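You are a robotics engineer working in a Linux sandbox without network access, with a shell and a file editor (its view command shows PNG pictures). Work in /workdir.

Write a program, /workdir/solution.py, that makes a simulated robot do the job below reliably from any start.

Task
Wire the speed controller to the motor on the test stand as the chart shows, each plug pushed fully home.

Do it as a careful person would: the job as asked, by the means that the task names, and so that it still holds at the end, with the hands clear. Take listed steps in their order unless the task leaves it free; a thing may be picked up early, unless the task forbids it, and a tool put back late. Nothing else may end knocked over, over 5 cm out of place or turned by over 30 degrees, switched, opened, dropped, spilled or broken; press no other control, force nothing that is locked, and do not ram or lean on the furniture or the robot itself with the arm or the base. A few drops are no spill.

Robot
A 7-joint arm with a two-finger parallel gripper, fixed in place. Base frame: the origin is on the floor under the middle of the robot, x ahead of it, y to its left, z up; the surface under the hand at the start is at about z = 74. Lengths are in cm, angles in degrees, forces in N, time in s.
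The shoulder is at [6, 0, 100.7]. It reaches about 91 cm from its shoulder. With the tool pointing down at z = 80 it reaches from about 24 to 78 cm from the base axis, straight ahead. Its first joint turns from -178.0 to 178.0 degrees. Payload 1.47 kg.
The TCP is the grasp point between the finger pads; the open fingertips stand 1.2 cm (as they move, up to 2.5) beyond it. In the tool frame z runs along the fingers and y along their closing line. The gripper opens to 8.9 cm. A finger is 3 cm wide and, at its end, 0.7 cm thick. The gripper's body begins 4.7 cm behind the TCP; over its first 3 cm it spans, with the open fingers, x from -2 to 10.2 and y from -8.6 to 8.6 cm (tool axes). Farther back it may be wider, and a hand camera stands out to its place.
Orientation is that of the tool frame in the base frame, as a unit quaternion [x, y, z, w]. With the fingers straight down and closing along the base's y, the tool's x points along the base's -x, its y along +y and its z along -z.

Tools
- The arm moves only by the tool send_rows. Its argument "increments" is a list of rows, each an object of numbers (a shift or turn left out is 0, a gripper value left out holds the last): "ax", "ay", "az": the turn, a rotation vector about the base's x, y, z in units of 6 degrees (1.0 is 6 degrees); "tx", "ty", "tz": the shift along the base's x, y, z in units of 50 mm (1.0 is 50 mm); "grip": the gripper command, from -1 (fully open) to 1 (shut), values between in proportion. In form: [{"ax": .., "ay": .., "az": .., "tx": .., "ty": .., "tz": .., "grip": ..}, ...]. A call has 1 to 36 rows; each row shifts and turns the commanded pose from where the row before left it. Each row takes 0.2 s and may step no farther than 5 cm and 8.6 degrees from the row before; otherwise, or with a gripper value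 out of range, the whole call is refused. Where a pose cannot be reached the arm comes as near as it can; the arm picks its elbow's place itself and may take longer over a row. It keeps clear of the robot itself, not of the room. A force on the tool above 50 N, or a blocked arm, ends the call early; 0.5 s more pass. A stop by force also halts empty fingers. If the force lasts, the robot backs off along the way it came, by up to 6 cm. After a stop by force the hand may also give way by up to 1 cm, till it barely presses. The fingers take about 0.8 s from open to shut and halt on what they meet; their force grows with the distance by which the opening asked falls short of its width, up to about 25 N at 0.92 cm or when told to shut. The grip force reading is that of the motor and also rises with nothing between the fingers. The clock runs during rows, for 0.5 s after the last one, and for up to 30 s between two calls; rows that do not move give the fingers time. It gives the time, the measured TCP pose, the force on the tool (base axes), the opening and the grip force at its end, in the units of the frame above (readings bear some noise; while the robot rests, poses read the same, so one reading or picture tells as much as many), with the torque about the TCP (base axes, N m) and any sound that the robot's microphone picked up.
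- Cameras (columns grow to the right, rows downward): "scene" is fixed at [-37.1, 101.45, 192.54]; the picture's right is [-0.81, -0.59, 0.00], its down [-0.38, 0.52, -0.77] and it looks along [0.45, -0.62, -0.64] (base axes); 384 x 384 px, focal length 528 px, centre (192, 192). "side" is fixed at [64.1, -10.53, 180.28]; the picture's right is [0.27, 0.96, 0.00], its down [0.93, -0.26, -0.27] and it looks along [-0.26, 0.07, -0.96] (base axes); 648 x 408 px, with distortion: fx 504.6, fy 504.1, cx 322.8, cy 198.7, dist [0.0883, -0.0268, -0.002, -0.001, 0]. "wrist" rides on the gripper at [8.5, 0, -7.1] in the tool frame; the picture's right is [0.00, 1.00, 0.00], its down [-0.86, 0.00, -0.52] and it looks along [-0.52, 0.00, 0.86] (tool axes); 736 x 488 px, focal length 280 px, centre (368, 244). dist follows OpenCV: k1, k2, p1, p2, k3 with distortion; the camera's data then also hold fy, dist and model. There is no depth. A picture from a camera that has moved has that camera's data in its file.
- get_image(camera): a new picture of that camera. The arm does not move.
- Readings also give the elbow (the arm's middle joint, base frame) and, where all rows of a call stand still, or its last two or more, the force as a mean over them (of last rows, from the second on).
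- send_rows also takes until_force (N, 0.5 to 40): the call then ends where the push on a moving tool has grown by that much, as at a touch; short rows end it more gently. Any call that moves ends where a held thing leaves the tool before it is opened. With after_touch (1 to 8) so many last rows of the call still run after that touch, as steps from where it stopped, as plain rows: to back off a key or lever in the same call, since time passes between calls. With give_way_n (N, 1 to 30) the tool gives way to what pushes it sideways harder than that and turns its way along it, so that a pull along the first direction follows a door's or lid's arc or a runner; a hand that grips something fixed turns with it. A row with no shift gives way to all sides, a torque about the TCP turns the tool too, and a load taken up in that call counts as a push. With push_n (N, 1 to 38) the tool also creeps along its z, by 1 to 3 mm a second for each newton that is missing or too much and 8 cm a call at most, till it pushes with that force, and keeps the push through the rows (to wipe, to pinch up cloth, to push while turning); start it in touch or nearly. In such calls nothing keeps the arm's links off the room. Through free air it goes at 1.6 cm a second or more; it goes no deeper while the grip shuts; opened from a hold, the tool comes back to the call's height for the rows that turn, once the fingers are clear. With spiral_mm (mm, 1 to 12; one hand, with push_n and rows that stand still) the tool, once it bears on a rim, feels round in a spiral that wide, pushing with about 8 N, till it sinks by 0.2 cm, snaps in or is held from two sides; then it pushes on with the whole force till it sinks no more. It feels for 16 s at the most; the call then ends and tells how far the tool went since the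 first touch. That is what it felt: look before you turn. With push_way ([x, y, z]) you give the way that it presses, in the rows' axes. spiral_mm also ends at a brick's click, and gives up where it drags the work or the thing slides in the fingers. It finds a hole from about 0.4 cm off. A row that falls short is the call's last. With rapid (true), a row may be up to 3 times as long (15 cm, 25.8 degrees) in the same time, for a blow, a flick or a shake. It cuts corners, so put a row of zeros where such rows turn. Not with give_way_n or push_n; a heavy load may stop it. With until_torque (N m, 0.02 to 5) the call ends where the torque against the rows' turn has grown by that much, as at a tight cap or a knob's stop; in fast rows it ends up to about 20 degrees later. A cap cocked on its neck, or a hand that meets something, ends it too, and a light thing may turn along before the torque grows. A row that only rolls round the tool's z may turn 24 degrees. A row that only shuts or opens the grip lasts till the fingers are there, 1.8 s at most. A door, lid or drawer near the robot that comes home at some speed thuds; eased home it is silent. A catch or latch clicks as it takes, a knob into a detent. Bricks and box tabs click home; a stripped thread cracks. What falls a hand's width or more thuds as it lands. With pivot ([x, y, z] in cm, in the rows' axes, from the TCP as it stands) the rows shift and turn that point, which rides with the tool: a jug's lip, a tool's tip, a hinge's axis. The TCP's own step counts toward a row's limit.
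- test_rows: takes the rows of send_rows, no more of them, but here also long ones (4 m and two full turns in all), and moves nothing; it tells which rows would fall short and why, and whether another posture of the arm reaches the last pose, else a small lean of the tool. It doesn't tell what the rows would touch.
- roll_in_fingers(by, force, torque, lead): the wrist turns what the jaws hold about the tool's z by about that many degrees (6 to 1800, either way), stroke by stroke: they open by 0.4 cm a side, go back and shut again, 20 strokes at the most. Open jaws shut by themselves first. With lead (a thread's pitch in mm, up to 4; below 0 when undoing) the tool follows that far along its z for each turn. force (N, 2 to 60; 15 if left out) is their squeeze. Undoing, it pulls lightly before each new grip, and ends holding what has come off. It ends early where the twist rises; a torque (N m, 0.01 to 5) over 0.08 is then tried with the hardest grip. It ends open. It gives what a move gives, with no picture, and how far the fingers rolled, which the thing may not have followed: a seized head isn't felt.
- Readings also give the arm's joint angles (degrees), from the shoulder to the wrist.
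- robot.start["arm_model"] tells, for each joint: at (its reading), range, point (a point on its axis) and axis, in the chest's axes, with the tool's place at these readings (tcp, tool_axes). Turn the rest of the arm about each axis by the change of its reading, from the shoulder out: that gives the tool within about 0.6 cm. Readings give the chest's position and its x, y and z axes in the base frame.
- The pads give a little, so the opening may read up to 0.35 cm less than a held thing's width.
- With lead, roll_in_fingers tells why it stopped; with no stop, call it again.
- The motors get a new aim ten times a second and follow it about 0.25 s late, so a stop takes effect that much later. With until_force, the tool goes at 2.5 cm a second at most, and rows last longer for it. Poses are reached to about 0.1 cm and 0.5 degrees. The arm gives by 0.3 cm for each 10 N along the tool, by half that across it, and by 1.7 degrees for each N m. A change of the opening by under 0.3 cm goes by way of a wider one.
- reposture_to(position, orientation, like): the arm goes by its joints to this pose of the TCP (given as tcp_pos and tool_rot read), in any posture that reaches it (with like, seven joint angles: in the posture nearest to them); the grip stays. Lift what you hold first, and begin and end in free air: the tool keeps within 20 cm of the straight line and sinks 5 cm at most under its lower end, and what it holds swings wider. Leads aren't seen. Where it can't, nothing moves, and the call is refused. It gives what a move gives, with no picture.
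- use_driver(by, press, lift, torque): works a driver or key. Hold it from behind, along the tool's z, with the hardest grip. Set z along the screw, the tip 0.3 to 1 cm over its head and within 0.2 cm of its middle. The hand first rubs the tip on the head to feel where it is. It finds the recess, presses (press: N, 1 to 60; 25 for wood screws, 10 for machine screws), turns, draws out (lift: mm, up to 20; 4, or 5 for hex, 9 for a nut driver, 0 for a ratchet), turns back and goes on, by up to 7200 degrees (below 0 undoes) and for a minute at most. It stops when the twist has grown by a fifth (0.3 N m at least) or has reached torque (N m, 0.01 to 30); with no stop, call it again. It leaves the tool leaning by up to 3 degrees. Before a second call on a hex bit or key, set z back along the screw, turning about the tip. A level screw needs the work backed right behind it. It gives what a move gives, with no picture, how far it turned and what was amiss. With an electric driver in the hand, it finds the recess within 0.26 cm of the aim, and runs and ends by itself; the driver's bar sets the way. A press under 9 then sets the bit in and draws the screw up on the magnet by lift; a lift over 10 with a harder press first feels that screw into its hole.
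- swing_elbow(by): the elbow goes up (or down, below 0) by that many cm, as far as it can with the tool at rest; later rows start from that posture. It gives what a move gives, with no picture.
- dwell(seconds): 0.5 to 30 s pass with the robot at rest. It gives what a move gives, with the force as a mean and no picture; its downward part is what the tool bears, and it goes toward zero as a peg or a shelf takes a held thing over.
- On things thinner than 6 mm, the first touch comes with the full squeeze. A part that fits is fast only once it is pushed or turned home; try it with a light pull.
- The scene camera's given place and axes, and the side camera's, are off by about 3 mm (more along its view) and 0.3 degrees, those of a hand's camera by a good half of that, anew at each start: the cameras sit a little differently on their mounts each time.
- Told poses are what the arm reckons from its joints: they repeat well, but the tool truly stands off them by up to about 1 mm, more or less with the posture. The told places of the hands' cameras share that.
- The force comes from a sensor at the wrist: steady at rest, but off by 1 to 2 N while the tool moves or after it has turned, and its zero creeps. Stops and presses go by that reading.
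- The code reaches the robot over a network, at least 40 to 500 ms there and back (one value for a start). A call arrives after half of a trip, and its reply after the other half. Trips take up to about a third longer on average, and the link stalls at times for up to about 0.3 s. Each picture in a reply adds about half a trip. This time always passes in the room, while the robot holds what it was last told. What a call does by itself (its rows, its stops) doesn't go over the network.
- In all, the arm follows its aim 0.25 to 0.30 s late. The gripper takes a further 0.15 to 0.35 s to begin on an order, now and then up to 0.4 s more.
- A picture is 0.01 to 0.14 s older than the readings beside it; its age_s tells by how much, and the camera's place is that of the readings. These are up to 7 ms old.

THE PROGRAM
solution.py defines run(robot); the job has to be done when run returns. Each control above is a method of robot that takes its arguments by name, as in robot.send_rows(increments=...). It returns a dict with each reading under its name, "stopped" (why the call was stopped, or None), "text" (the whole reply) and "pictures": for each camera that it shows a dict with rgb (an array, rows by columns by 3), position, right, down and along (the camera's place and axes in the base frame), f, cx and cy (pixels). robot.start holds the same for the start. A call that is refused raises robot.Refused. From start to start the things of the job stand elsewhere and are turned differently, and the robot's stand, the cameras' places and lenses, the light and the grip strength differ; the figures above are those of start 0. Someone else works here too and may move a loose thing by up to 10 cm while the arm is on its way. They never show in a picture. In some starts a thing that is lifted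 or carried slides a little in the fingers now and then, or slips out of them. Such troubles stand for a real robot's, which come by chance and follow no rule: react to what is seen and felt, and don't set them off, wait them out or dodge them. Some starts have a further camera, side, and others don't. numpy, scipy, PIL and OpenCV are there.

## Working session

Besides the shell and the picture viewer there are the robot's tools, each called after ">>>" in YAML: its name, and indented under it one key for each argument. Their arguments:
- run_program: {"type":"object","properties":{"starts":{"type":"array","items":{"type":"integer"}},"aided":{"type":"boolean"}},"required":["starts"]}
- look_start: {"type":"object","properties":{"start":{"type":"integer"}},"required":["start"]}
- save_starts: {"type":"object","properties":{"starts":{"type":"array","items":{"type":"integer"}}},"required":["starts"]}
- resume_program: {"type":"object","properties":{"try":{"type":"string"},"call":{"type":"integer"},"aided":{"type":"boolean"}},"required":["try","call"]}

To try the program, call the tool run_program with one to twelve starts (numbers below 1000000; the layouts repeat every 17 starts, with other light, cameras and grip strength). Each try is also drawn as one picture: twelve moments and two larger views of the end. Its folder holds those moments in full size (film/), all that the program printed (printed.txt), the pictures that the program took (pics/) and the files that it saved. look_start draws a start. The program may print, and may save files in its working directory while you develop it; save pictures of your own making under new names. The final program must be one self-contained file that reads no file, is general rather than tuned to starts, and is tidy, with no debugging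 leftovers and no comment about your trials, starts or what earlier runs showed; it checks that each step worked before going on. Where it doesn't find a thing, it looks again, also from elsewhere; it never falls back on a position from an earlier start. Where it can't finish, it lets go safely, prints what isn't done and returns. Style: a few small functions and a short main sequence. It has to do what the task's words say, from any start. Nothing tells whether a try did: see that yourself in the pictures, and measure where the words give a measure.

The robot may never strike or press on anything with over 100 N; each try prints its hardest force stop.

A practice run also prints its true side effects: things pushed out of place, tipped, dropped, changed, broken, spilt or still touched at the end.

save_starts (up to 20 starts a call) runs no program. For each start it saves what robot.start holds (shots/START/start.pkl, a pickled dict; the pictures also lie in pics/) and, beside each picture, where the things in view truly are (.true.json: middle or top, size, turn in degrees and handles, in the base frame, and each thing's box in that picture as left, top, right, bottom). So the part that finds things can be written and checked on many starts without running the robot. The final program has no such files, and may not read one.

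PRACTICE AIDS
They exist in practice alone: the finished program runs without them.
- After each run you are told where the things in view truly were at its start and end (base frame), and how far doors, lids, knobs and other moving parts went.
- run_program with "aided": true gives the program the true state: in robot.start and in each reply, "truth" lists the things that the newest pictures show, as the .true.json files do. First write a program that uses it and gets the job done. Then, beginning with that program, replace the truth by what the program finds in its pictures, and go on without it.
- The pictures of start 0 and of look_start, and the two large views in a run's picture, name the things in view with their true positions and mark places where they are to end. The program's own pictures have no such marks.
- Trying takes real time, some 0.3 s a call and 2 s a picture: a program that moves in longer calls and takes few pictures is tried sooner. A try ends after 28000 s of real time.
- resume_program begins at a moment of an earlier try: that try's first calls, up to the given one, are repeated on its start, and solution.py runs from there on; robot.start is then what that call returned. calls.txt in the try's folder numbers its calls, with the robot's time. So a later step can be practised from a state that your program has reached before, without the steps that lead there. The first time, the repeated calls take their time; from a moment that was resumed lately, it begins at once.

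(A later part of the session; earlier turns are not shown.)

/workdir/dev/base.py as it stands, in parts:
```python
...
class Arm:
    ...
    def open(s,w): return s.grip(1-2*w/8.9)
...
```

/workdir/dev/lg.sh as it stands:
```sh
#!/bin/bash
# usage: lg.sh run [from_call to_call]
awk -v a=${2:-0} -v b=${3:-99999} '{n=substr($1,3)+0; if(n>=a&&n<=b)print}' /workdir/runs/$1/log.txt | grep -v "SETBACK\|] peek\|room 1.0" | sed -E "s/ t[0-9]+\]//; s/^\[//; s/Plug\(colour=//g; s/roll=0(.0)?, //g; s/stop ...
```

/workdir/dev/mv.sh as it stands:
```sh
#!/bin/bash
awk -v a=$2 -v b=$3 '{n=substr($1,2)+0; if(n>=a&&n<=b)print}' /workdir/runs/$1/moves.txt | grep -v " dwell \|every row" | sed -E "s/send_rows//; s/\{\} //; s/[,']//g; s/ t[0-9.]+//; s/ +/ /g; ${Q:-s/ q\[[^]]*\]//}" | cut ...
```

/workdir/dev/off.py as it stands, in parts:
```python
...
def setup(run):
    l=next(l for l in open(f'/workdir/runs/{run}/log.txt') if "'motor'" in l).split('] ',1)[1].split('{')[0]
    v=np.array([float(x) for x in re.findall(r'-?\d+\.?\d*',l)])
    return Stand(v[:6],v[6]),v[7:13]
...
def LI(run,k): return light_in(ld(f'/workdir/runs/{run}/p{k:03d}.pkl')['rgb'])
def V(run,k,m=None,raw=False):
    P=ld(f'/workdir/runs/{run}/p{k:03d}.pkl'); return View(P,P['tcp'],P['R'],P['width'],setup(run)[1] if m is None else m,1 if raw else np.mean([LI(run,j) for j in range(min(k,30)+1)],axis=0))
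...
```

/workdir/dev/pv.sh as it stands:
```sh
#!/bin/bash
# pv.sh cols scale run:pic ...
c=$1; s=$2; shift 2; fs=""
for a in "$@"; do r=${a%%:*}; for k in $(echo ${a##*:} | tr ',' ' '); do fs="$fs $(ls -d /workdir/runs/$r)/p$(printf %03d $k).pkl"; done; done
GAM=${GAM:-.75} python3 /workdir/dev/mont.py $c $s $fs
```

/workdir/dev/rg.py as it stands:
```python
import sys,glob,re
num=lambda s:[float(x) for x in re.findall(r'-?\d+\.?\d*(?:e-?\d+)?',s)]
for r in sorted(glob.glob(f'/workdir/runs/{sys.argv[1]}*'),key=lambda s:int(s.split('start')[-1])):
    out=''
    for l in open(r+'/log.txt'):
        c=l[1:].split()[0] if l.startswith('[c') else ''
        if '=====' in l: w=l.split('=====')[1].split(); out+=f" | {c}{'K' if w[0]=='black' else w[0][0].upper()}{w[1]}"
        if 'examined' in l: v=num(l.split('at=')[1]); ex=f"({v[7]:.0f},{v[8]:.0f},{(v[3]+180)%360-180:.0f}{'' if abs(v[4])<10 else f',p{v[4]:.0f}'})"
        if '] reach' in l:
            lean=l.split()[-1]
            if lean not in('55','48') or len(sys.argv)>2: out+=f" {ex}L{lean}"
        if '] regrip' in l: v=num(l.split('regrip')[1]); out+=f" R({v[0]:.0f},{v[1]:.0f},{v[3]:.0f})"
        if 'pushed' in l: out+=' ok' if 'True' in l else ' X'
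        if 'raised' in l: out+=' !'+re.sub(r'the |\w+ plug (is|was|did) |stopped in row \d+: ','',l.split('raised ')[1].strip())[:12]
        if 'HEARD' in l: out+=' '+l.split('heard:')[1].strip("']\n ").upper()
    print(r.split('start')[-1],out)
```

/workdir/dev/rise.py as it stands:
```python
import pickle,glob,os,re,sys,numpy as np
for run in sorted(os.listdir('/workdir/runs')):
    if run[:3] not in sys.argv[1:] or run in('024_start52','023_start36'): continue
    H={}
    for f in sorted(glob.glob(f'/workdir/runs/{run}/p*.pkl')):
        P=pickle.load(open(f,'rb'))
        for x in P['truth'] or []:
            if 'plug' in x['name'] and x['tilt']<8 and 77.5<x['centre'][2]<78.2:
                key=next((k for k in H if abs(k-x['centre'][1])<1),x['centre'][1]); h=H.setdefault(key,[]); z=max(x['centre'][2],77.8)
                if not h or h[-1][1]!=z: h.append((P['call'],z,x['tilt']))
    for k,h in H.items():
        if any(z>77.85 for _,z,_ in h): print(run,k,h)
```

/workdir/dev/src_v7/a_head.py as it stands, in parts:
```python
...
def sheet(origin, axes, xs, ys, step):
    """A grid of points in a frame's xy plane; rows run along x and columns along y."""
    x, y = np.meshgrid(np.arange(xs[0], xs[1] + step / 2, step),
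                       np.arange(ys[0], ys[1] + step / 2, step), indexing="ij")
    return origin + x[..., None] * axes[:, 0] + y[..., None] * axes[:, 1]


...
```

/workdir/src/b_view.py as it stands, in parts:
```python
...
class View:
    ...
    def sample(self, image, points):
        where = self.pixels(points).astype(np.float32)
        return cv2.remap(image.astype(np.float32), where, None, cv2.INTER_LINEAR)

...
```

```bash
cd /workdir && python3 dev/rg.py 034 | cut -c1-900; W=110 dev/lg.sh 034_start256 | grep -n "gap" | cut -c1-200; CROP=230,120,510,400 dev/pv.sh 4 1.2 034_start256:126,127,139,157
```

```text
80  | c34K2 (2,29,156)L0 R(-6,38,135) R(-5,34,135) ok | c84K1 ok | c132B2 (-14,-20,-173)L0 R(-16,-16,-150) ok | c180B1 ok | c218O2 (-5,-34,166)L0 R(-13,-32,-150) ok | c265O1 ok | c306Y2 (-3,44,-146)L0 R(-6,32,-90) ok | c364Y1 ok
204  | c32K2 ok | c78K1 ok | c128B2 ok | c169B1 ok | c210O2 (-2,-38,-145)L0 R(-7,-40,-135) ok | c257O1 ok | c304Y2 ok | c345Y1 ok
207  | c32K2 (-14,19,169)L0 R(-15,26,165) ok | c85K1 ok | c126B2 ok | c168B1 ok | c207O2 ok | c249O1 ok | c290Y2 (-0,44,-174)L0 R(-7,42,180) ok | c337Y1 ok
209  | c33K2 (-9,31,-176)L0 R(-9,42,135) ok | c86K1 ok | c127B2 ok | c179B1 X | c235O2 (-5,-29,156)L0 R(-10,-34,-150) ok | c281O1 ok | c323Y2 ok | c364Y1 ok POP !something ke R(-16,14,120) !force on too !force on too | c444K1 R(-16,14,120) !not in finge | c542K1 X !not snap in R(-14,-8,-105) | c588K1 !arm fell sho !arm fell sho | c597K1 !arm fell sho !arm fell sho | c603K1 !arm has no w (-7,-6,-82,p16)L0 R(-16,-4,-120) R(-16,-0,-150) !black lead m | c633K1 !arm fell sho !arm fell sho | c642K1 !arm has no w !arm fell sho !arm fell sho | c654K1 !arm has no w (-7,-1,-142)L0 R(-16,-4,-135) !not in finge | c696K1 !arm fell sho !arm fell sho | c705K1 !arm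 has no w !arm fell sho !arm fell sho !arm has no w | c726K1 !arm fell sho !arm fell sho | c735K1 !arm has no w (-10,-1,-146)L0 R(-16,-4,-135) !black plug h | c770K1 !arm fell sho !arm fell sho | c779K1 !arm has no w !arm fell sho !arm fell sh
212  | c32K2 ok | c79K1 ok | c127B2 (-3,-29,175)L0 R(-9,-28,-180) ok | c175B1 (-7,-35,-160)L0 R(-16,-20,-180) ok | c225O2 ok | c268O1 ok | c311Y2 ok | c353Y1 X !not snap in R(-16,20,120) | c397Y1 !arm fell sho ok
218  | c33K2 (-1,31,-177)L0 R(-4,42,135) ok | c93K1 ok | c136B2 ok | c177B1 ok | c230O2 (-3,-35,144)L0 R(-10,-28,-195) ok | c277O1 ok | c329Y2 ok | c371Y1 ok !robot refuse
222  !robot refuse | c35K2 (3,29,155)L0 R(-7,38,150) ok | c88K1 ok | c131B2 (-8,-14,-170)L0 R(-13,-26,-180) !blue plug ha | c161B2 (-4,-21,106)L0 R(-9,-18,105) X !not snap in !there is no  | c270B2 !robot refuse ok | c338B1 (-5,-20,177)L0 R(-16,-18,-150) !blue plug ha | c368B1 !robot refuse (-13,-17,-151,p-12)L0 R(-16,-14,-150) !blue plug ha | c401B1 (-12,-13,-164)L0 R(-13,-22,-105) ok | c467O2 (-5,-32,-173)L0 R(-13,-30,-180) ok | c517O1 ok | c559Y2 ok | c600Y1 ok
227  | c34K2 ok | c80K1 ok | c122B2 (-14,-14,-153)L0 R(-16,-8,-135) ok | c168B1 (-13,-16,-146)L0 R(-14,-22,-105) ok | c216O2 (-0,-36,-152)L0 R(-6,-36,-150) ok | c265O1 X !not snap in R(-16,-20,-135) | c313O1 ok | c357Y2 ok | c398Y1 ok !robot refuse
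233  | c33K2 (2,29,155)L0 R(-6,38,135) ok | c89K1 ok | c155B2 (-14,-20,-172)L0 R(-16,-16,-150) ok | c203B1 ok | c248O2 (-5,-34,166)L0 R(-13,-32,-150) ok | c294O1 ok | c336Y2 (-3,44,-144)L0 R(-5,32,-90) ok | c394Y1 ok
245  | c34K2 ok | c85K1 ok | c126B2 (-7,-20,-150)L0 R(-16,-18,-195) ok | c185B1 (-7,-25,-139,p26)L0 R(-16,-18,-135) R(-13,-20,-105) !blue lead ma | c214B1 (-12,-20,-158)L0 R(-16,-16,-150) !blue plug ha | c244B1 !not in finge !robot refuse | c289B1 !robot refuse !robot refuse (-16,-16,-176)L0 R(-13,-20,-105) X !not snap in | c338B1 POP R(-16,-6,-135) !blue lead ma | c421B2 (-14,-23,-66)L0 R(-16,-38,-90) X !not snap in R(-13,-34,-165) | c476B2 !arm fell sho R(-16,-10,-120) | c510B2 (-17,-26,-14)L0 !fingers came | c539B2 (-17,-26,-14)L0 !fingers came | c567O2 !orange lead  | c595O2 !orange lead  | c620O2 !orange lead  | c645O2 !orange lead  | c670O2 !orange lead  | c705O2 !orange lead  | c730O2 !orange lead  | c755O2 !orange lead  | c789O2 !orange lead  | c814O2 !orange lead  | c839Y2 ok | c879Y1 ok | c924B2 (-17,-26,-14)L0 !fingers came | c949B2 (-17,-26,-14)L0 !fingers came | c977B2 (-17,
248  | c34K2 ok | c85K1 ok | c145B2 (-3,-26,-143)L0 R(-9,-30,-150) ok | c191B1 ok | c230O2 (-5,-41,152)L0 R(-11,-38,-150) ok | c277O1 ok | c318Y2 ok | c360Y1 ok !robot refuse POP !something ke R(-16,4,150) | c448K1 X !not snap in R(-14,8,105) | c490K1 !not in finge | c532K1 (-13,6,97,p48)L20 R(-16,2,120) R(-14,-18,-105) !black lead m | c563K1 !not in finge | c586K1 X !not snap in R(-16,2,120) | c632K1 ok POP !something ke R(-14,8,105) | c689K1 R(-16,-14,-120) POP !not in finge !robot refuse !not in finge | c773K1 (-7,-9,-65)L0 !fingers came | c795K1 (-7,-9,-63)L0 R(-16,-10,-135) R(-16,-14,-120) !not stay whe | c828K1 (-9,-10,-71)L0 R(-14,-18,-105) !not in finge | c878K1 ok |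 c950O1 POP ok | c1003O1 POP ok | c1083O1 R(-16,-26,-180) R(-16,-20,-135) !orange lead  | c1158O1 ok
256  !robot refuse | c34K2 (3,29,156)L0 R(-6,38,135) X !not snap in R(-12,-0,90) | c88K2 (-11,-4,-75,p15)L0 | c184K2 X !not snap in R(-12,10,90) | c238K2 ok | c287K1 POP ok | c335K1 ok | c385B2 !robot refuse (-8,-18,-174)L0 R(-13,-26,-180) ok | c439B1 !robot refuse POP ok | c485B1 !robot refuse POP ok | c539B1 !robot refuse (9,-21,-2)L40 !not in finge | c563B1 (9,-21,3)L40 R(-13,-22,-105) ok | c613O2 !robot refuse (-6,-32,-170)L0 R(-13,-30,-180) ok | c662O1 ok | c704Y2 (-1,41,149)L0 R(-6,40,150) X !not snap in R(-8,26,180) | c756Y2 X POP !something ke R(-12,26,180) | c818Y2 ok POP !something ke R(-16,20,120) | c868Y2 R(-16,26,165) !yellow lead  | c905Y2 ok POP !something ke R(-14,16,105) | c955Y2 X !not snap in R(-8,30,180) | c1004Y2 X !not snap in R(-13,12,-105) | c1052Y2 ok | c1105Y1 !not in finge | c1126Y1 !not in finge !robot refuse | c1158Y1 (-13,11,-122)L0 R(-12,26,105) R(-16,20,12
61:c276 p47 gap motor sensor -0.35
63:c282 p48 gap motor sensor -0.10
73:c324 p53 gap motor sensor -0.47
75:c330 p54 gap motor sensor -0.32
88:c380 p62 gap controller sensor 0.02
105:c434 p69 gap motor A 0.02
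118:c480 p75 gap motor A 0
132:c534 p83 gap motor A 0.07
153:c608 p93 gap controller A 0.02
169:c657 p100 gap motor C 0.07
181:c699 p106 gap controller C 0.02
213:c803 p119 gap controller B 0.5
215:c809 p120 gap controller B 0.57
230:c853 p126 gap controller B 0.82
232:c859 p127 gap controller B 0.89
258:c940 p139 gap controller B 0.77
260:c946 p140 gap controller B 1.02
305:c1094 p157 gap controller B 0.57
307:c1100 p158 gap controller B 0.72
353:c1320 p194 gap motor sensor 0
354:c1335 p195 gap controller sensor 0
355:c1351 p196 gap motor A 0.07
356:c1366 p197 gap controller A 0.09
357:c1381 p198 gap motor C 0.09
440:c1898 p298 gap controller B 0.32
442:c1904 p299 gap controller B 0.79
459:c1987 p313 gap controller B 0.34
461:c1993 p314 gap controller B 0.62
477:c2075 p328 gap controller B 0.29
479:c2081 p329 gap controller B 0.44
```

View /workdir/v/m.png

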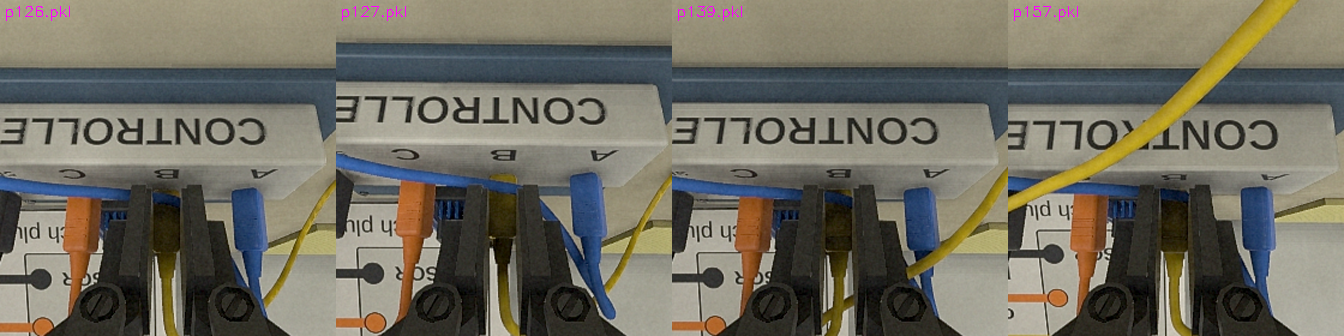

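```bash
cd /workdir && python3 dev/rise.py 023 024 030 034; for r in 034_start222 034_start248 034_start209; do grep -h "gap\|pushed" runs/$r/log.txt | cut -c1-90 | tr '\n' ';' | sed "s/[(),']//g"; echo; done
```

```text
024_start55 -33.9 [(265, 77.8, 2), (400, 77.9, 1)]
024_start57 0.4 [(487, 77.8, 2), (493, 78.0, 2), (550, 77.8, 0)]
024_start66 -30.7 [(429, 77.8, 4), (439, 77.9, 6)]
024_start70 5.4 [(382, 77.8, 1), (388, 78.0, 2), (441, 77.8, 1)]
030_start120 -12.4 [(639, 77.8, 1), (942, 77.9, 3)]
030_start68 1.9 [(122, 77.9, 7), (128, 77.8, 5)]
030_start71 -9.6 [(284, 78.0, 1), (290, 78.1, 2), (334, 77.8, 2)]
034_start209 10.4 [(318, 77.8, 2), (449, 77.9, 4)]
034_start209 -10.6 [(400, 77.8, 1), (409, 77.9, 5)]
034_start222 -15.7 [(636, 78.1, 2)]
034_start256 8.7 [(853, 77.8, 3), (1987, 77.9, 2), (1993, 77.8, 3), (2075, 77.9, 7), (2093, 77.8, 2)]
[c75 p14 t186] pushed motor sensor [ 0.11 -0.17 -1.17] True;[c77 p15 t187] gap motor sensor -0.25;[c83 p16 t198] gap motor sensor 0;[c124 p21 t287] pushed controller sensor [ 0.13 -0.12 -0.97] True;[c126 p22 t289] gap controller sensor 0;[c203 p32 t512] pushed motor A [ 0.17 -0.05 -0.26] False;[c331 p39 t716] pushed motor A [ 0.12 -0.05 -1.06] True;[c333 p40 t717] gap motor A 0;[c460 p57 t1019] pushed controller A [ 0.1   0.04 -1.04] True;[c462 p58 t1020] gap controller A 0.02;[c510 p64 t1137] pushed motor C [ 0.12 -0.04 -1.02] True;[c512 p65 t1139] gap motor C 0;[c552 p70 t1235] pushed controller C [ 0.17  0.02 -1.05] True;[c554 p71 t1236] gap controller C 0.02;[c593 p76 t1331] pushed controller B [ 0.11  0.   -1.01] True;[c595 p77 t1332] gap controller B 0;[c634 p82 t1429] pushed motor B [ 0.15 -0.14 -0.67] True;[c636 p83 t1430] gap motor B 0.09;
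[c78 p15 t149] pushed motor sensor [ 0.08 -0.04 -0.93] True;[c80 p16 t150] gap motor sensor -0.05;[c138 p25 t258] pushed controller sensor [ 0.16  0.06 -0.9 ] True;[c140 p26 t259] gap controller sensor 0;[c184 p32 t374] pushed motor A [ 0.24  0.08 -1.  ] True;[c186 p33 t375] gap motor A 0.07;[c223 p38 t467] pushed controller A [ 0.2   0.13 -1.  ] True;[c225 p39 t468] gap controller A 0.04;[c270 p45 t583] pushed motor C [ 0.24  0.02 -1.01] True;[c272 p46 t584] gap motor C 0.09;[c311 p51 t678] pushed controller C [ 0.15  0.08 -0.96] True;[c313 p52 t679] gap controller C 0.04;[c353 p57 t770] pushed controller B [ 0.21 -0.   -0.99] True;[c355 p58 t771] gap controller B 0.04;[c394 p63 t863] pushed motor B [ 0.2  -0.04 -1.08] True;[c396 p64 t864] gap motor B -1.57;[c402 p65 t875] gap motor B -0.72;[c433 p70 t940] gap controller sensor 0.37;[c439 p71 t951] gap controller sensor 0.59;[c481 p76 t1047] pushed controller sensor [0.27 0.09 0.03] False;[c623 p93 t1336] pushed controller sensor [0.43 0.07 0.04] False;[c672 p99 t1455] pushed controller sensor [ 0.13  0.06 -0.87] True;[c674 p100 t1456] gap controller sensor -0.17;[c680 p101 t1466] gap controller sensor 0.29;[c943 p136 t2007] pushed controller sensor [ 0.15 -0.35 -1.17] True;[c945 p137 t2008] gap controller sensor 0;[c996 p144 t2135] pushed motor C [ 0.24  0.05 -1.03] True;[c998 p145 t2136] gap motor C 0.07;[c1076 p158 t2308] pushed motor C [ 0.07 -0.05 -0.88] True;[c1078 p159 t2310] gap motor C 0.12;[c1192 p177 t2552] pushed controller C [ 0.05  0.07 -0.86] True;[c1194 p178 t2553] gap controller C -0.72;[c1200 p179 t2564] gap controller C -0.30;
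[c73 p14 t177] pushed motor sensor [ 0.08 -0.34 -1.18] True;[c75 p15 t178] gap motor sensor -0.32;[c81 p16 t189] gap motor sensor -0.07;[c120 p21 t268] pushed controller sensor [ 0.07  0.08 -1.24] True;[c122 p22 t269] gap controller sensor -0.02;[c172 p29 t381] pushed motor A [ 0.15 -0.07 -1.  ] True;[c174 p30 t382] gap motor A 0.02;[c224 p37 t491] pushed controller A [ 0.49  0.19 -0.91] False;[c230 p38 t502] gap controller A 0;[c274 p44 t614] pushed motor C [ 0.2  -0.05 -1.02] True;[c276 p45 t615] gap motor C 0;[c316 p50 t713] pushed controller C [ 0.19 -0.02 -1.16] True;[c318 p51 t714] gap controller C 0;[c357 p56 t804] pushed controller B [ 0.21 -0.05 -1.23] True;[c359 p57 t805] gap controller B 0;[c398 p62 t898] pushed motor B [ 0.22 -0.09 -1.25] True;[c400 p63 t900] gap motor B 0;[c430 p68 t958] gap motor sensor 0.75;[c436 p69 t970] gap motor sensor 1.15;[c579 p93 t1243] pushed motor sensor [0.58 0.08 0.08] False;[c898 p137 t1931] pushed motor sensor [ 0.15 -0.04 -0.64] False;
```

```bash
cd /workdir && for r in 024_start57 024_start70 030_start71; do grep -h "gap\|pushed" runs/$r/log.txt | awk '{n=substr($1,3)+0; print}' | cut -c1-90 | sed "s/[(),']//g" | grep -B1 -E "gap .* (0\.[1-9]|-0\.[2-9])" | tr '\n' ';'; echo; done; cat dev/mont.py
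```

```text
[c485 p73 t1139] pushed controller C [ 0.24  0.09 -0.96] True;[c487 p74 t1140] gap controller C 0.14;[c493 p75 t1151] gap controller C 0.27;
[c204 p35 t437] pushed controller sensor [ 0.06 -0.34 -0.99] True;[c206 p36 t439] gap controller sensor -0.27;--;[c380 p61 t812] pushed controller C [ 0.24  0.05 -0.94] True;[c382 p62 t814] gap controller C 0.14;[c388 p63 t823] gap controller C 0.29;--;[c521 p81 t1118] pushed motor B [ 0.06 -0.09 -0.89] True;[c523 p82 t1120] gap motor B -0.32;
[c282 p44 t586] pushed controller C [ 0.01  0.04 -0.5 ] True;[c284 p45 t588] gap controller C 0.44;[c290 p46 t598] gap controller C 0.44;[c332 p51 t704] pushed controller C [ 0.14  0.01 -0.9 ] True;[c334 p52 t705] gap controller C 0.17;[c340 p53 t714] gap controller C 0.14;[c385 p59 t826] pushed controller B [ 0.05  0.06 -0.83] True;[c387 p60 t827] gap controller B 0.12;[c426 p65 t915] pushed motor B [ 0.16  0.05 -0.73] True;[c428 p66 t916] gap motor B 0.17;[c434 p67 t926] gap motor B 0.19;
import sys,glob,pickle,cv2,numpy as np,os
def ld(f):
    P=pickle.load(open(f,'rb'))
    if 'png' in P: P['rgb']=cv2.imdecode(P['png'],1)
    return P
def mont(ims,cols,out,labels=None):
    h=max(i.shape[0] for i in ims);w=max(i.shape[1] for i in ims)
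    rows=(len(ims)+cols-1)//cols; M=np.zeros((rows*h,cols*w,3),np.uint8)
    for k,i in enumerate(ims):
        if i.ndim==2: i=np.dstack([i]*3)
        i=np.ascontiguousarray(i)
        if labels: i=i.copy(); cv2.putText(i,str(labels[k]),(4,16),0,.5,(255,0,255),1)
        M[k//cols*h:k//cols*h+i.shape[0],k%cols*w:k%cols*w+i.shape[1]]=i
    cv2.imwrite(out,M[:,:,::-1])
if __name__=='__main__':
    cols=int(sys.argv[1]); sc=float(sys.argv[2]); fs=sys.argv[3:]
    ims=[ld(f)['rgb'] if f.endswith('pkl') else cv2.imread(f)[:,:,::-1] for f in fs]
    if os.environ.get('CROP'):
        a,b,c,d=map(int,os.environ['CROP'].split(',')); ims=[i[b:d,a:c] for i in ims]
    if os.environ.get('GAM'): ims=[(255*(i/255)**float(os.environ['GAM'])).astype(np.uint8) for i in ims]
    ims=[cv2.resize(i,None,fx=sc,fy=sc,interpolation=cv2.INTER_CUBIC if sc>1 else cv2.INTER_AREA) for i in ims]
    mont(ims,cols,'/workdir/v/m.png',[os.path.basename(f) for f in fs])
```

```bash
cd /workdir && CROP=290,240,450,380 GAM=.6 dev/pv.sh 4 2.1 034_start222:83,77 024_start57:74,75 024_start70:62,63 030_start71:45,46,52,66,67 034_start248:64
```

```text
(no output)
```

View /workdir/v/m.png

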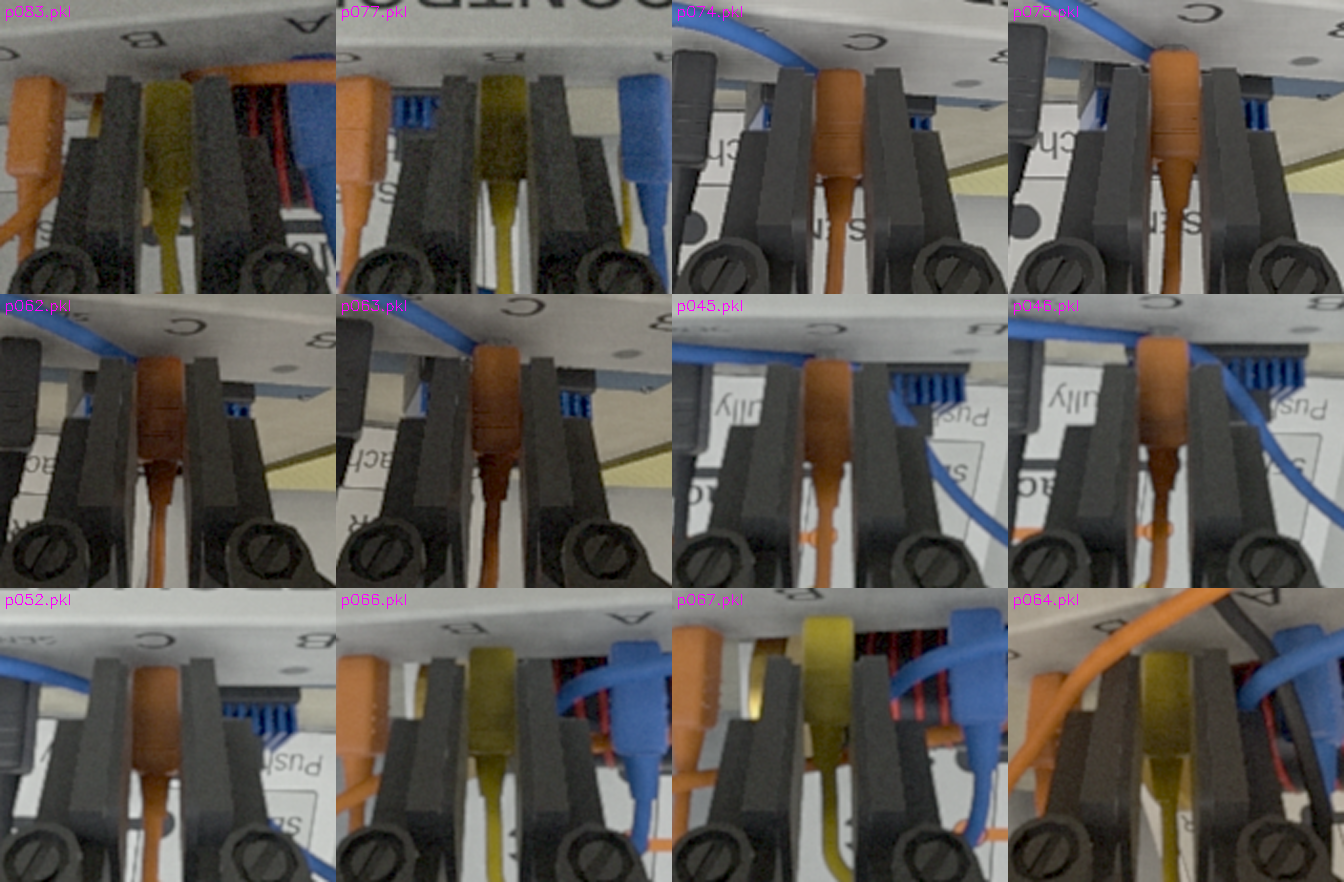

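```bash
cd /workdir && cat > dev/wb.py <<'E'
exec(open('/workdir/dev/off.py').read())
import os
for run in sorted(os.listdir('/workdir/runs')):
    if run[:3] not in('023','024','030','034'): continue
    st,m=setup(run)
    k0=int(re.match(r"\[c\d+ p(\d+)",next(l for l in open(f'/workdir/runs/{run}/log.txt') if "'motor'" in l))[1])
    vs=[V(run,k,raw=True) for k in range(1,5)]
    pts=np.concatenate([sheet(s,st.axes,(-1,1),(-1.5,1.5),0.25) for s in st.sockets.values()])
    b=np.median([v.sample(v.rgb,pts) for v in vs],axis=(0,1,2))
    l0=LI(run,0); l=np.mean([LI(run,j) for j in range(31)],axis=0)
    v=V(run,k0+1,raw=True); tp=sheet(st.at,st.axes,(-20,-5),(-45,45),0.5); t=np.median(v.sample(v.rgb,tp)[v.sample(v.clear,tp)>.9],axis=0)
    print(run,k0,b.round(),(b/l).round(),(b/l0).round(),'table/blk',(t/b).round(2))
E
python3 dev/wb.py
```

```text
023_start34 6 [96. 88. 79.] [118. 119. 117.] [106. 105.  99.] table/blk [0.92 0.88 0.78]
023_start35 6 [121. 117. 108.] [113. 111. 107.] [125. 121. 113.] table/blk [0.91 0.87 0.77]
023_start36 6 [97. 96. 85.] [115. 114. 108.] [108. 107. 101.] table/blk [0.98 0.94 0.83]
023_start37 6 [157. 156. 150.] [126. 127. 128.] [126. 126. 125.] table/blk [0.94 0.9  0.79]
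023_start39 6 [77. 76. 70.] [111. 110. 105.] [114. 111. 104.] table/blk [1.03 0.99 0.87]
023_start41 6 [134. 131. 123.] [129. 128. 123.] [144. 142. 132.] table/blk [0.97 0.92 0.81]
023_start42 6 [123. 123. 117.] [119. 118. 113.] [136. 134. 127.] table/blk [0.91 0.87 0.76]
023_start43 6 [160. 166. 165.] [127. 127. 124.] [121. 121. 115.] table/blk [0.99 0.96 0.85]
023_start44 7 [89. 85. 73.] [123. 120. 113.] [142. 133. 119.] table/blk [0.91 0.87 0.76]
023_start46 6 [86. 82. 76.] [114. 112. 107.] [130. 127. 118.] table/blk [0.96 0.92 0.82]
023_start47 6 [96. 97. 92.] [111. 110. 104.] [114. 112. 105.] table/blk [0.97 0.94 0.83]
023_start48 6 [125. 128. 121.] [132. 131. 126.] [136. 134. 127.] table/blk [0.88 0.84 0.74]
024_start52 6 [145. 136. 127.] [121. 120. 116.] [113. 112. 107.] table/blk [0.9  0.86 0.76]
024_start53 6 [114. 115. 104.] [128. 128. 123.] [127. 127. 122.] table/blk [0.9  0.85 0.74]
024_start55 6 [122. 128. 125.] [123. 122. 117.] [111. 110. 104.] table/blk [1.   0.96 0.84]
024_start56 6 [130. 127. 112.] [121. 120. 114.] [141. 139. 131.] table/blk [0.87 0.83 0.73]
024_start57 6 [130. 130. 125.] [132. 131. 126.] [133. 133. 127.] table/blk [0.97 0.92 0.82]
024_start58 6 [77. 79. 78.] [114. 113. 108.] [117. 114. 104.] table/blk [0.98 0.94 0.83]
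024_start62 6 [110. 109. 105.] [120. 119. 116.] [107. 106. 101.] table/blk [0.83 0.79 0.7 ]
024_start64 6 [128. 135. 133.] [118. 117. 112.] [123. 121. 114.] table/blk [0.98 0.94 0.84]
024_start66 6 [89. 84. 77.] [109. 107. 103.] [108. 105.  99.] table/blk [0.99 0.95 0.84]
024_start67 6 [144. 145. 136.] [124. 123. 119.] [128. 127. 122.] table/blk [0.97 0.94 0.83]
024_start70 6 [107. 103.  92.] [115. 114. 108.] [115. 114. 107.] table/blk [0.97 0.92 0.82]
024_start75 6 [158. 156. 143.] [132. 131. 127.] [136. 136. 130.] table/blk [0.94 0.9  0.79]
030_start103 6 [125. 127. 125.] [122. 121. 117.] [115. 114. 109.] table/blk [1.   0.95 0.84]
030_start120 6 [108. 105.  93.] [109. 108. 104.] [123. 121. 116.] table/blk [0.93 0.89 0.78]
030_start68 6 [95. 95. 87.] [121. 122. 120.] [108. 108. 102.] table/blk [0.93 0.89 0.79]
030_start71 6 [145. 150. 146.] [134. 133. 129.] [129. 129. 124.] table/blk [0.84 0.81 0.71]
030_start73 6 [153. 152. 142.] [125. 124. 119.] [148. 147. 138.] table/blk [1.03 0.98 0.86]
030_start74 6 [125. 130. 131.] [121. 120. 115.] [114. 112. 105.] table/blk [0.88 0.84 0.75]
030_start76 6 [149. 145. 133.] [114. 113. 106.] [120. 117. 109.] table/blk [1.06 1.01 0.9 ]
030_start77 6 [155. 154. 143.] [126. 126. 127.] [127. 127. 124.] table/blk [0.97 0.93 0.81]
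030_start78 6 [123. 126. 116.] [128. 127. 123.] [142. 140. 131.] table/blk [0.98 0.94 0.83]
030_start79 6 [168. 171. 164.] [130. 129. 125.] [123. 123. 116.] table/blk [0.94 0.9  0.79]Traceback (most recent call last):
  File "/workdir/dev/wb.py", line 5, in <module>
    st,m=setup(run)
         ~~~~~^^^^^
  File "<string>", line 7, in setup
StopIteration
```

```bash
cd /workdir && sed -i "s/not in('023','024','030','034')/not in('034',)/" dev/wb.py && python3 dev/wb.py
```

```text
034_start204 6 [103. 101.  90.] [120. 119. 114.] [116. 114. 108.] table/blk [0.96 0.92 0.82]
034_start207 6 [119. 109.  94.] [126. 124. 119.] [107. 106. 100.] table/blk [0.87 0.83 0.73]
034_start209 6 [91. 84. 74.] [109. 107. 100.] [117. 115. 104.] table/blk [0.98 0.93 0.82]
034_start212 6 [89. 88. 77.] [120. 119. 113.] [123. 121. 115.] table/blk [0.88 0.85 0.74]
034_start218 6 [140. 159. 170.] [127. 125. 121.] [124. 123. 117.] table/blk [0.95 0.92 0.81]
034_start222 6 [112. 114. 108.] [130. 130. 126.] [135. 134. 128.] table/blk [0.96 0.91 0.8 ]
034_start227 6 [116. 120. 124.] [135. 134. 130.] [122. 120. 115.] table/blk [0.95 0.91 0.81]
034_start233 6 [151. 161. 164.] [122. 121. 117.] [135. 134. 128.] table/blk [0.95 0.91 0.8 ]
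034_start245 6 [94. 90. 80.] [115. 115. 114.] [112. 112. 108.] table/blk [0.98 0.94 0.82]
034_start248 6 [146. 135. 116.] [128. 127. 122.] [131. 129. 120.] table/blk [0.83 0.79 0.69]
034_start256 6 [141. 138. 124.] [120. 120. 116.] [129. 128. 124.] table/blk [0.94 0.9  0.78]
034_start80 6 [95. 84. 71.] [123. 122. 116.] [118. 116. 107.] table/blk [0.85 0.81 0.71]
```

```bash
cd /workdir && W=100 dev/lg.sh 034_start245 126 570 | cut -c1-260
```

```text
c126 p22 ===== blue 2
c131 p23 guesses [[-6.89 -20.25] 211 0.87 [-4.75 -23.84] 211 0.85]
c138 p25 examined blue  210.21 2.62 0.84 [-6.87 -20.18 0.6 ]
c139 p25 reach -149.78 0
c146 p25 crosses False
c147 p25 regrip [-16. -18. 0.55] -194.91 15
c153 p26 caged -0.47
c156 p26 shut 1.13 0.15
c158 p27 in hand 1.35 -0.37 1.13
c161 p27 shut 1.13 0.15
c163 p28 in hand 1.29 -0.37 1.13
c166 p28 shut 1.13 0.15
c168 p29 in hand 1.38 -0.14 1.13
c171 p30 in hand 1.23 0.02 1.13
c172 p30 heading -179.91 29.82
c176 p30 rim [0.03 0.1 -0.27]
c177 p30 sank 0.23
c178 p30 pushed motor A [0.17 -0. -0.97] True
c180 p31 gap motor A 0.02
c185 p31 ===== blue 1
c190 p32 guesses [[-7.39 -24.62] 219 0.83 [-6.23 -23.71] 213 0.46]
c197 p34 examined blue  221.22 26.05 0.79 [-7.41 -24.54 1.07]; room 0.94
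c198 p34 reach -138.77 0
c205 p34 crosses False
c206 p34 regrip [-16. -18. 0.55] -134.91 15
c209 p34 regrip [-13. -20. 0.55] -104.91 15
c212 p34 raised the blue lead may tip its plug up again
c214 p34 ===== blue 1
c220 p35 guesses [[-12.37 -20.24] 203 0.83]
c227 p37 examined blue  202.31 1.78 0.85 [-12.42 -20.22 0.67]
c228 p37 reach -157.68 0
c235 p37 crosses False
c236 p37 regrip [-16. -16. 0.55] -149.91 15
c242 p38 caged -0.67; raised the blue plug has moved to where the hand has no room
c244 p38 ===== blue 1
c251 p39 guesses [[-15.58 -15.57] 184 0.85]
c258 p41 examined blue  183.41 1.29 0.87 [-15.54 -15.5 0.6 ]
c259 p41 reach -176.58 48
c266 p41 shut 1.17 0.49
c271 p42 in hand 1.26 -0.17 1.09
c274 p42 shut 1.09 -0.11
c276 p43 in hand 1.09 -0.09 1.09
c279 p43 shut 1.48 0.14
c281 p44 in hand 1.25 0.0 1.48
c283 p44 bank 18.0
c288 p44 raised the blue plug is not in the fingers
c289 p44 raised the robot refused a move row 1 steps farther than a row can; nothing moved; ===== blue 1
c290 p44 raised the robot refused a move row 1 steps farther than a row can; nothing moved; raised the robot refused a move row 1 steps farther than a row can; nothing moved
c294 p45 guesses [[-15.84 -16.16] 184 0.82]
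c301 p47 examined blue  184.12 1.57 0.87 [-15.81 -16.1 0.6 ]; room 0.99
c302 p47 reach -175.87 0
c309 p47 crosses False
c310 p47 regrip [-13. -20. 0.55] -104.91 15
c316 p48 caged -0.44
c319 p48 shut 1.21 0.22
c321 p49 in hand 1.40 0.17 1.21
c324 p50 in hand 1.57 0.02 1.13
c325 p50 heading -164.91 23.30
c329 p50 rim [0.02 -0.01 -0.09]
c330 p50 sank -0.01
c333 p50 pushed controller A [-0.39 -0.17 -1.75] False
c336 p50 raised the blue plug did not snap in
c338 p50 ===== blue 1
c343 p51 guesses [[-4.05 7.39] 410 0.54 [-5.08 -4.77] 348 0.50]
c350 p53 examined blue  360.12 -50.92 0.0 [-10.05 -3.94 -2.52]
c359 p55 examined blue  413.88 -53.59 0.29 [-3.5 7.04 3.92]
c364 p56 guesses [[-4.39 8.66] 49 0.53]
c371 p58 examined blue  48.13 -51.55 9.61e-18 [-7.12 5.56 -2.08]
c376 p59 guesses [[-5.78 -8.41] 338 0.50]
c383 p61 examined blue  329.78 -50.87 0.0 [-6.83 -8.81 0.82]
c388 p62 guesses [[-7.31 -13.62] 324 0.51]
c395 p64 examined blue  323.45 -48.49 0.0 [-11.68 -10.36 -2.04]
c405 p64 HEARD [heard: pop]
c412 p65 in hand 1.26 0.57 1.09
c415 p66 in hand 1.26 1.20 1.09
c416 p66 regrip [-16. -6. 0.55] -134.91 15
c419 p66 raised the blue lead may tip its plug up again
c421 p66 ===== blue 2
c428 p67 guesses [[-14.06 -22.51] 293 0.81 [-15.75 -4.86] 285 0.80]
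c435 p69 examined blue  294.24 0.19 0.69 [-13.99 -22.53 0.55]; room 0.91
c436 p69 reach -65.75 0
c443 p69 crosses False
c444 p69 regrip [-16. -38. 0.55] -89.91 7
c450 p70 caged -0.84
c453 p70 shut 1.13 0.17
c455 p71 in hand 1.31 0.0 1.13
c458 p72 in hand 1.31 0.02 1.13
c459 p72 heading -179.91 29.80
c463 p72 rim [0.05 0.09 -0.15]
c464 p72 sank 0.06
c467 p72 pushed motor A [0.34 0.02 -0.82] False
c470 p72 raised the blue plug did not snap in
c471 p72 regrip [-13. -34. 0.55] -164.91 15
c476 p72 ===== blue 2
c483 p73 guesses [[-8.93 -35.04] 198 0.86 [-11.29 -16.6 ] 324 0.82]
c490 p75 examined blue  325.09 0.68 0.68 [-11.35 -16.5 0.57]
c491 p75 reach -34.90 55
c498 p75 shut 1.17 0.53
c503 p76 in hand 1.24 0.0 1.13; crosses True
c504 p76 raised the arm fell short
c505 p76 regrip [-16. -10. 0.55] -119.91 15
c510 p76 ===== blue 2
c517 p77 guesses [[-17.  -25.92] 347 0.80 [-15.52 -7.84] 335 0.76]
c524 p79 examined blue  337.48 2.59 0.55 [-15.48 -7.82 0.6 ]
c530 p81 examined blue  346.19 1.52 0.65 [-17. -25.8 0.7]; room 0.50
c531 p81 reach -13.80 0
c537 p81 raised the fingers came down on something
c539 p81 ===== blue 2
c545 p82 guesses [[-16.98 -25.86] 346 0.80 [-15.54 -7.82] 334 0.74]
c552 p84 examined blue  336.97 1.53 0.55 [-15.44 -7.84 0.62]
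c558 p86 examined blue  346.13 1.16 0.65 [-17.05 -25.79 0.65]; room 0.50
c559 p86 reach -13.86 0
c565 p86 raised the fingers came down on something
c567 p86 ===== orange 2
```

```bash
cd /workdir && Q='s/x/x/' W=170 dev/mv.sh 034_start245 325 337; Q='s/x/x/' W=170 dev/mv.sh 034_start245 459 471;  dev/pv.sh 3 .62 034_start245:23,32,50,51,72,82
```

```text
c326 12 [48.92 1.4 82.83] F[-0.1 -0.7 -0.5] w1.13 q[16 2 -7 146 118 4 57] 
c328 1 [48.91 1.34 82.77] F[-0.4 -0.6 -0.4] w1.13 q[16 1 -7 146 115 4 60] 
c329 24 {until_force: 3} [48.92 1.34 81.55] F[-0.2 -0.1 0.7] w1.13 q[16 4 -8 145 122 6 52] stopped in row 16: the force on the tool changed by as much as was asked; the c
c330 16 {until_force: 9} [48.91 1.32 81.57] F[0.2 -0.3 1.4] w1.13 q[16 4 -8 145 123 6 51] stopped in row 7: the force on the tool changed by as much as was asked; the com
c331 10 {push_n: 9 spiral_mm: 5 push_way: [0 0 -1]} [48.65 1.2 81.17] F[0.0 0.0 0.0] w0.0 q[16 4 -8 145 124 6 50] stopped in row 10: the held thing left the tool; the com
c332 2 {until_force: 10} [48.63 1.21 81.25] F[-0.2 0.2 0.1] w0.0 q[16 4 -8 145 123 6 51] 
c333 24 {until_force: 21} [48.54 1.2 79.9] F[-0.6 0.0 1.1] w0.0 q[16 6 -9 144 129 7 45] stopped in row 24: the force on the tool changed by as much as was asked; the comm
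c334 12 [48.59 1.21 82.14] F[0.2 -0.1 -0.2] w0.0 q[15 2 -7 146 118 5 56] 
c336 5 {until_force: 8} [44.49 0.01 93.46] F[-0.1 0.3 0.1] w0.0 q[-14 -21 12 146 10 46 156] 
c337 2 [44.5 0.01 93.46] F[-0.1 0.3 0.2] w1.01 q[-14 -21 12 146 10 46 156] 
c460 13 [48.84 -22.44 82.55] F[-0.7 -0.3 0.0] w1.13 q[44 28 -75 140 98 39 72] 
c462 1 [48.97 -22.29 82.55] F[-0.9 -0.8 -0.2] w1.13 q[45 27 -75 140 99 38 72] 
c463 24 {until_force: 3} [48.92 -22.22 81.23] F[-0.4 0.0 0.7] w1.13 q[42 29 -72 140 102 39 69] stopped in row 16: the force on the tool changed by as much as was asked; t
c464 16 {until_force: 9} [48.86 -22.31 81.17] F[-1.3 0.6 1.1] w1.13 q[41 29 -72 140 102 40 69] stopped in row 6: the force on the tool changed by as much as was asked; th
c465 10 {push_n: 9 spiral_mm: 5 push_way: [0 0 -1]} [48.89 -22.21 80.48] F[-0.1 -0.1 -0.8] w1.13 q[39 29 -70 140 109 41 63] stopped in row 10: it sank and bears again or 
c466 2 {until_force: 10} [48.9 -22.2 80.49] F[0.2 -0.6 -2.9] w1.13 q[39 29 -70 140 108 41 63] 
c467 24 {until_force: 21} [48.96 -22.32 80.41] F[0.2 -0.1 0.3] w1.13 q[38 29 -69 140 109 42 62] stopped in row 13: the force on the tool changed by as much as was asked; 
c468 12 [48.89 -22.27 82.61] F[-0.1 -0.3 -0.5] w1.09 q[43 24 -74 141 103 38 66] 
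c470 5 {until_force: 8} [44.38 -22.22 93.78] F[-0.1 0.4 0.0] w1.09 q[66 35 -108 130 46 62 114] 
```

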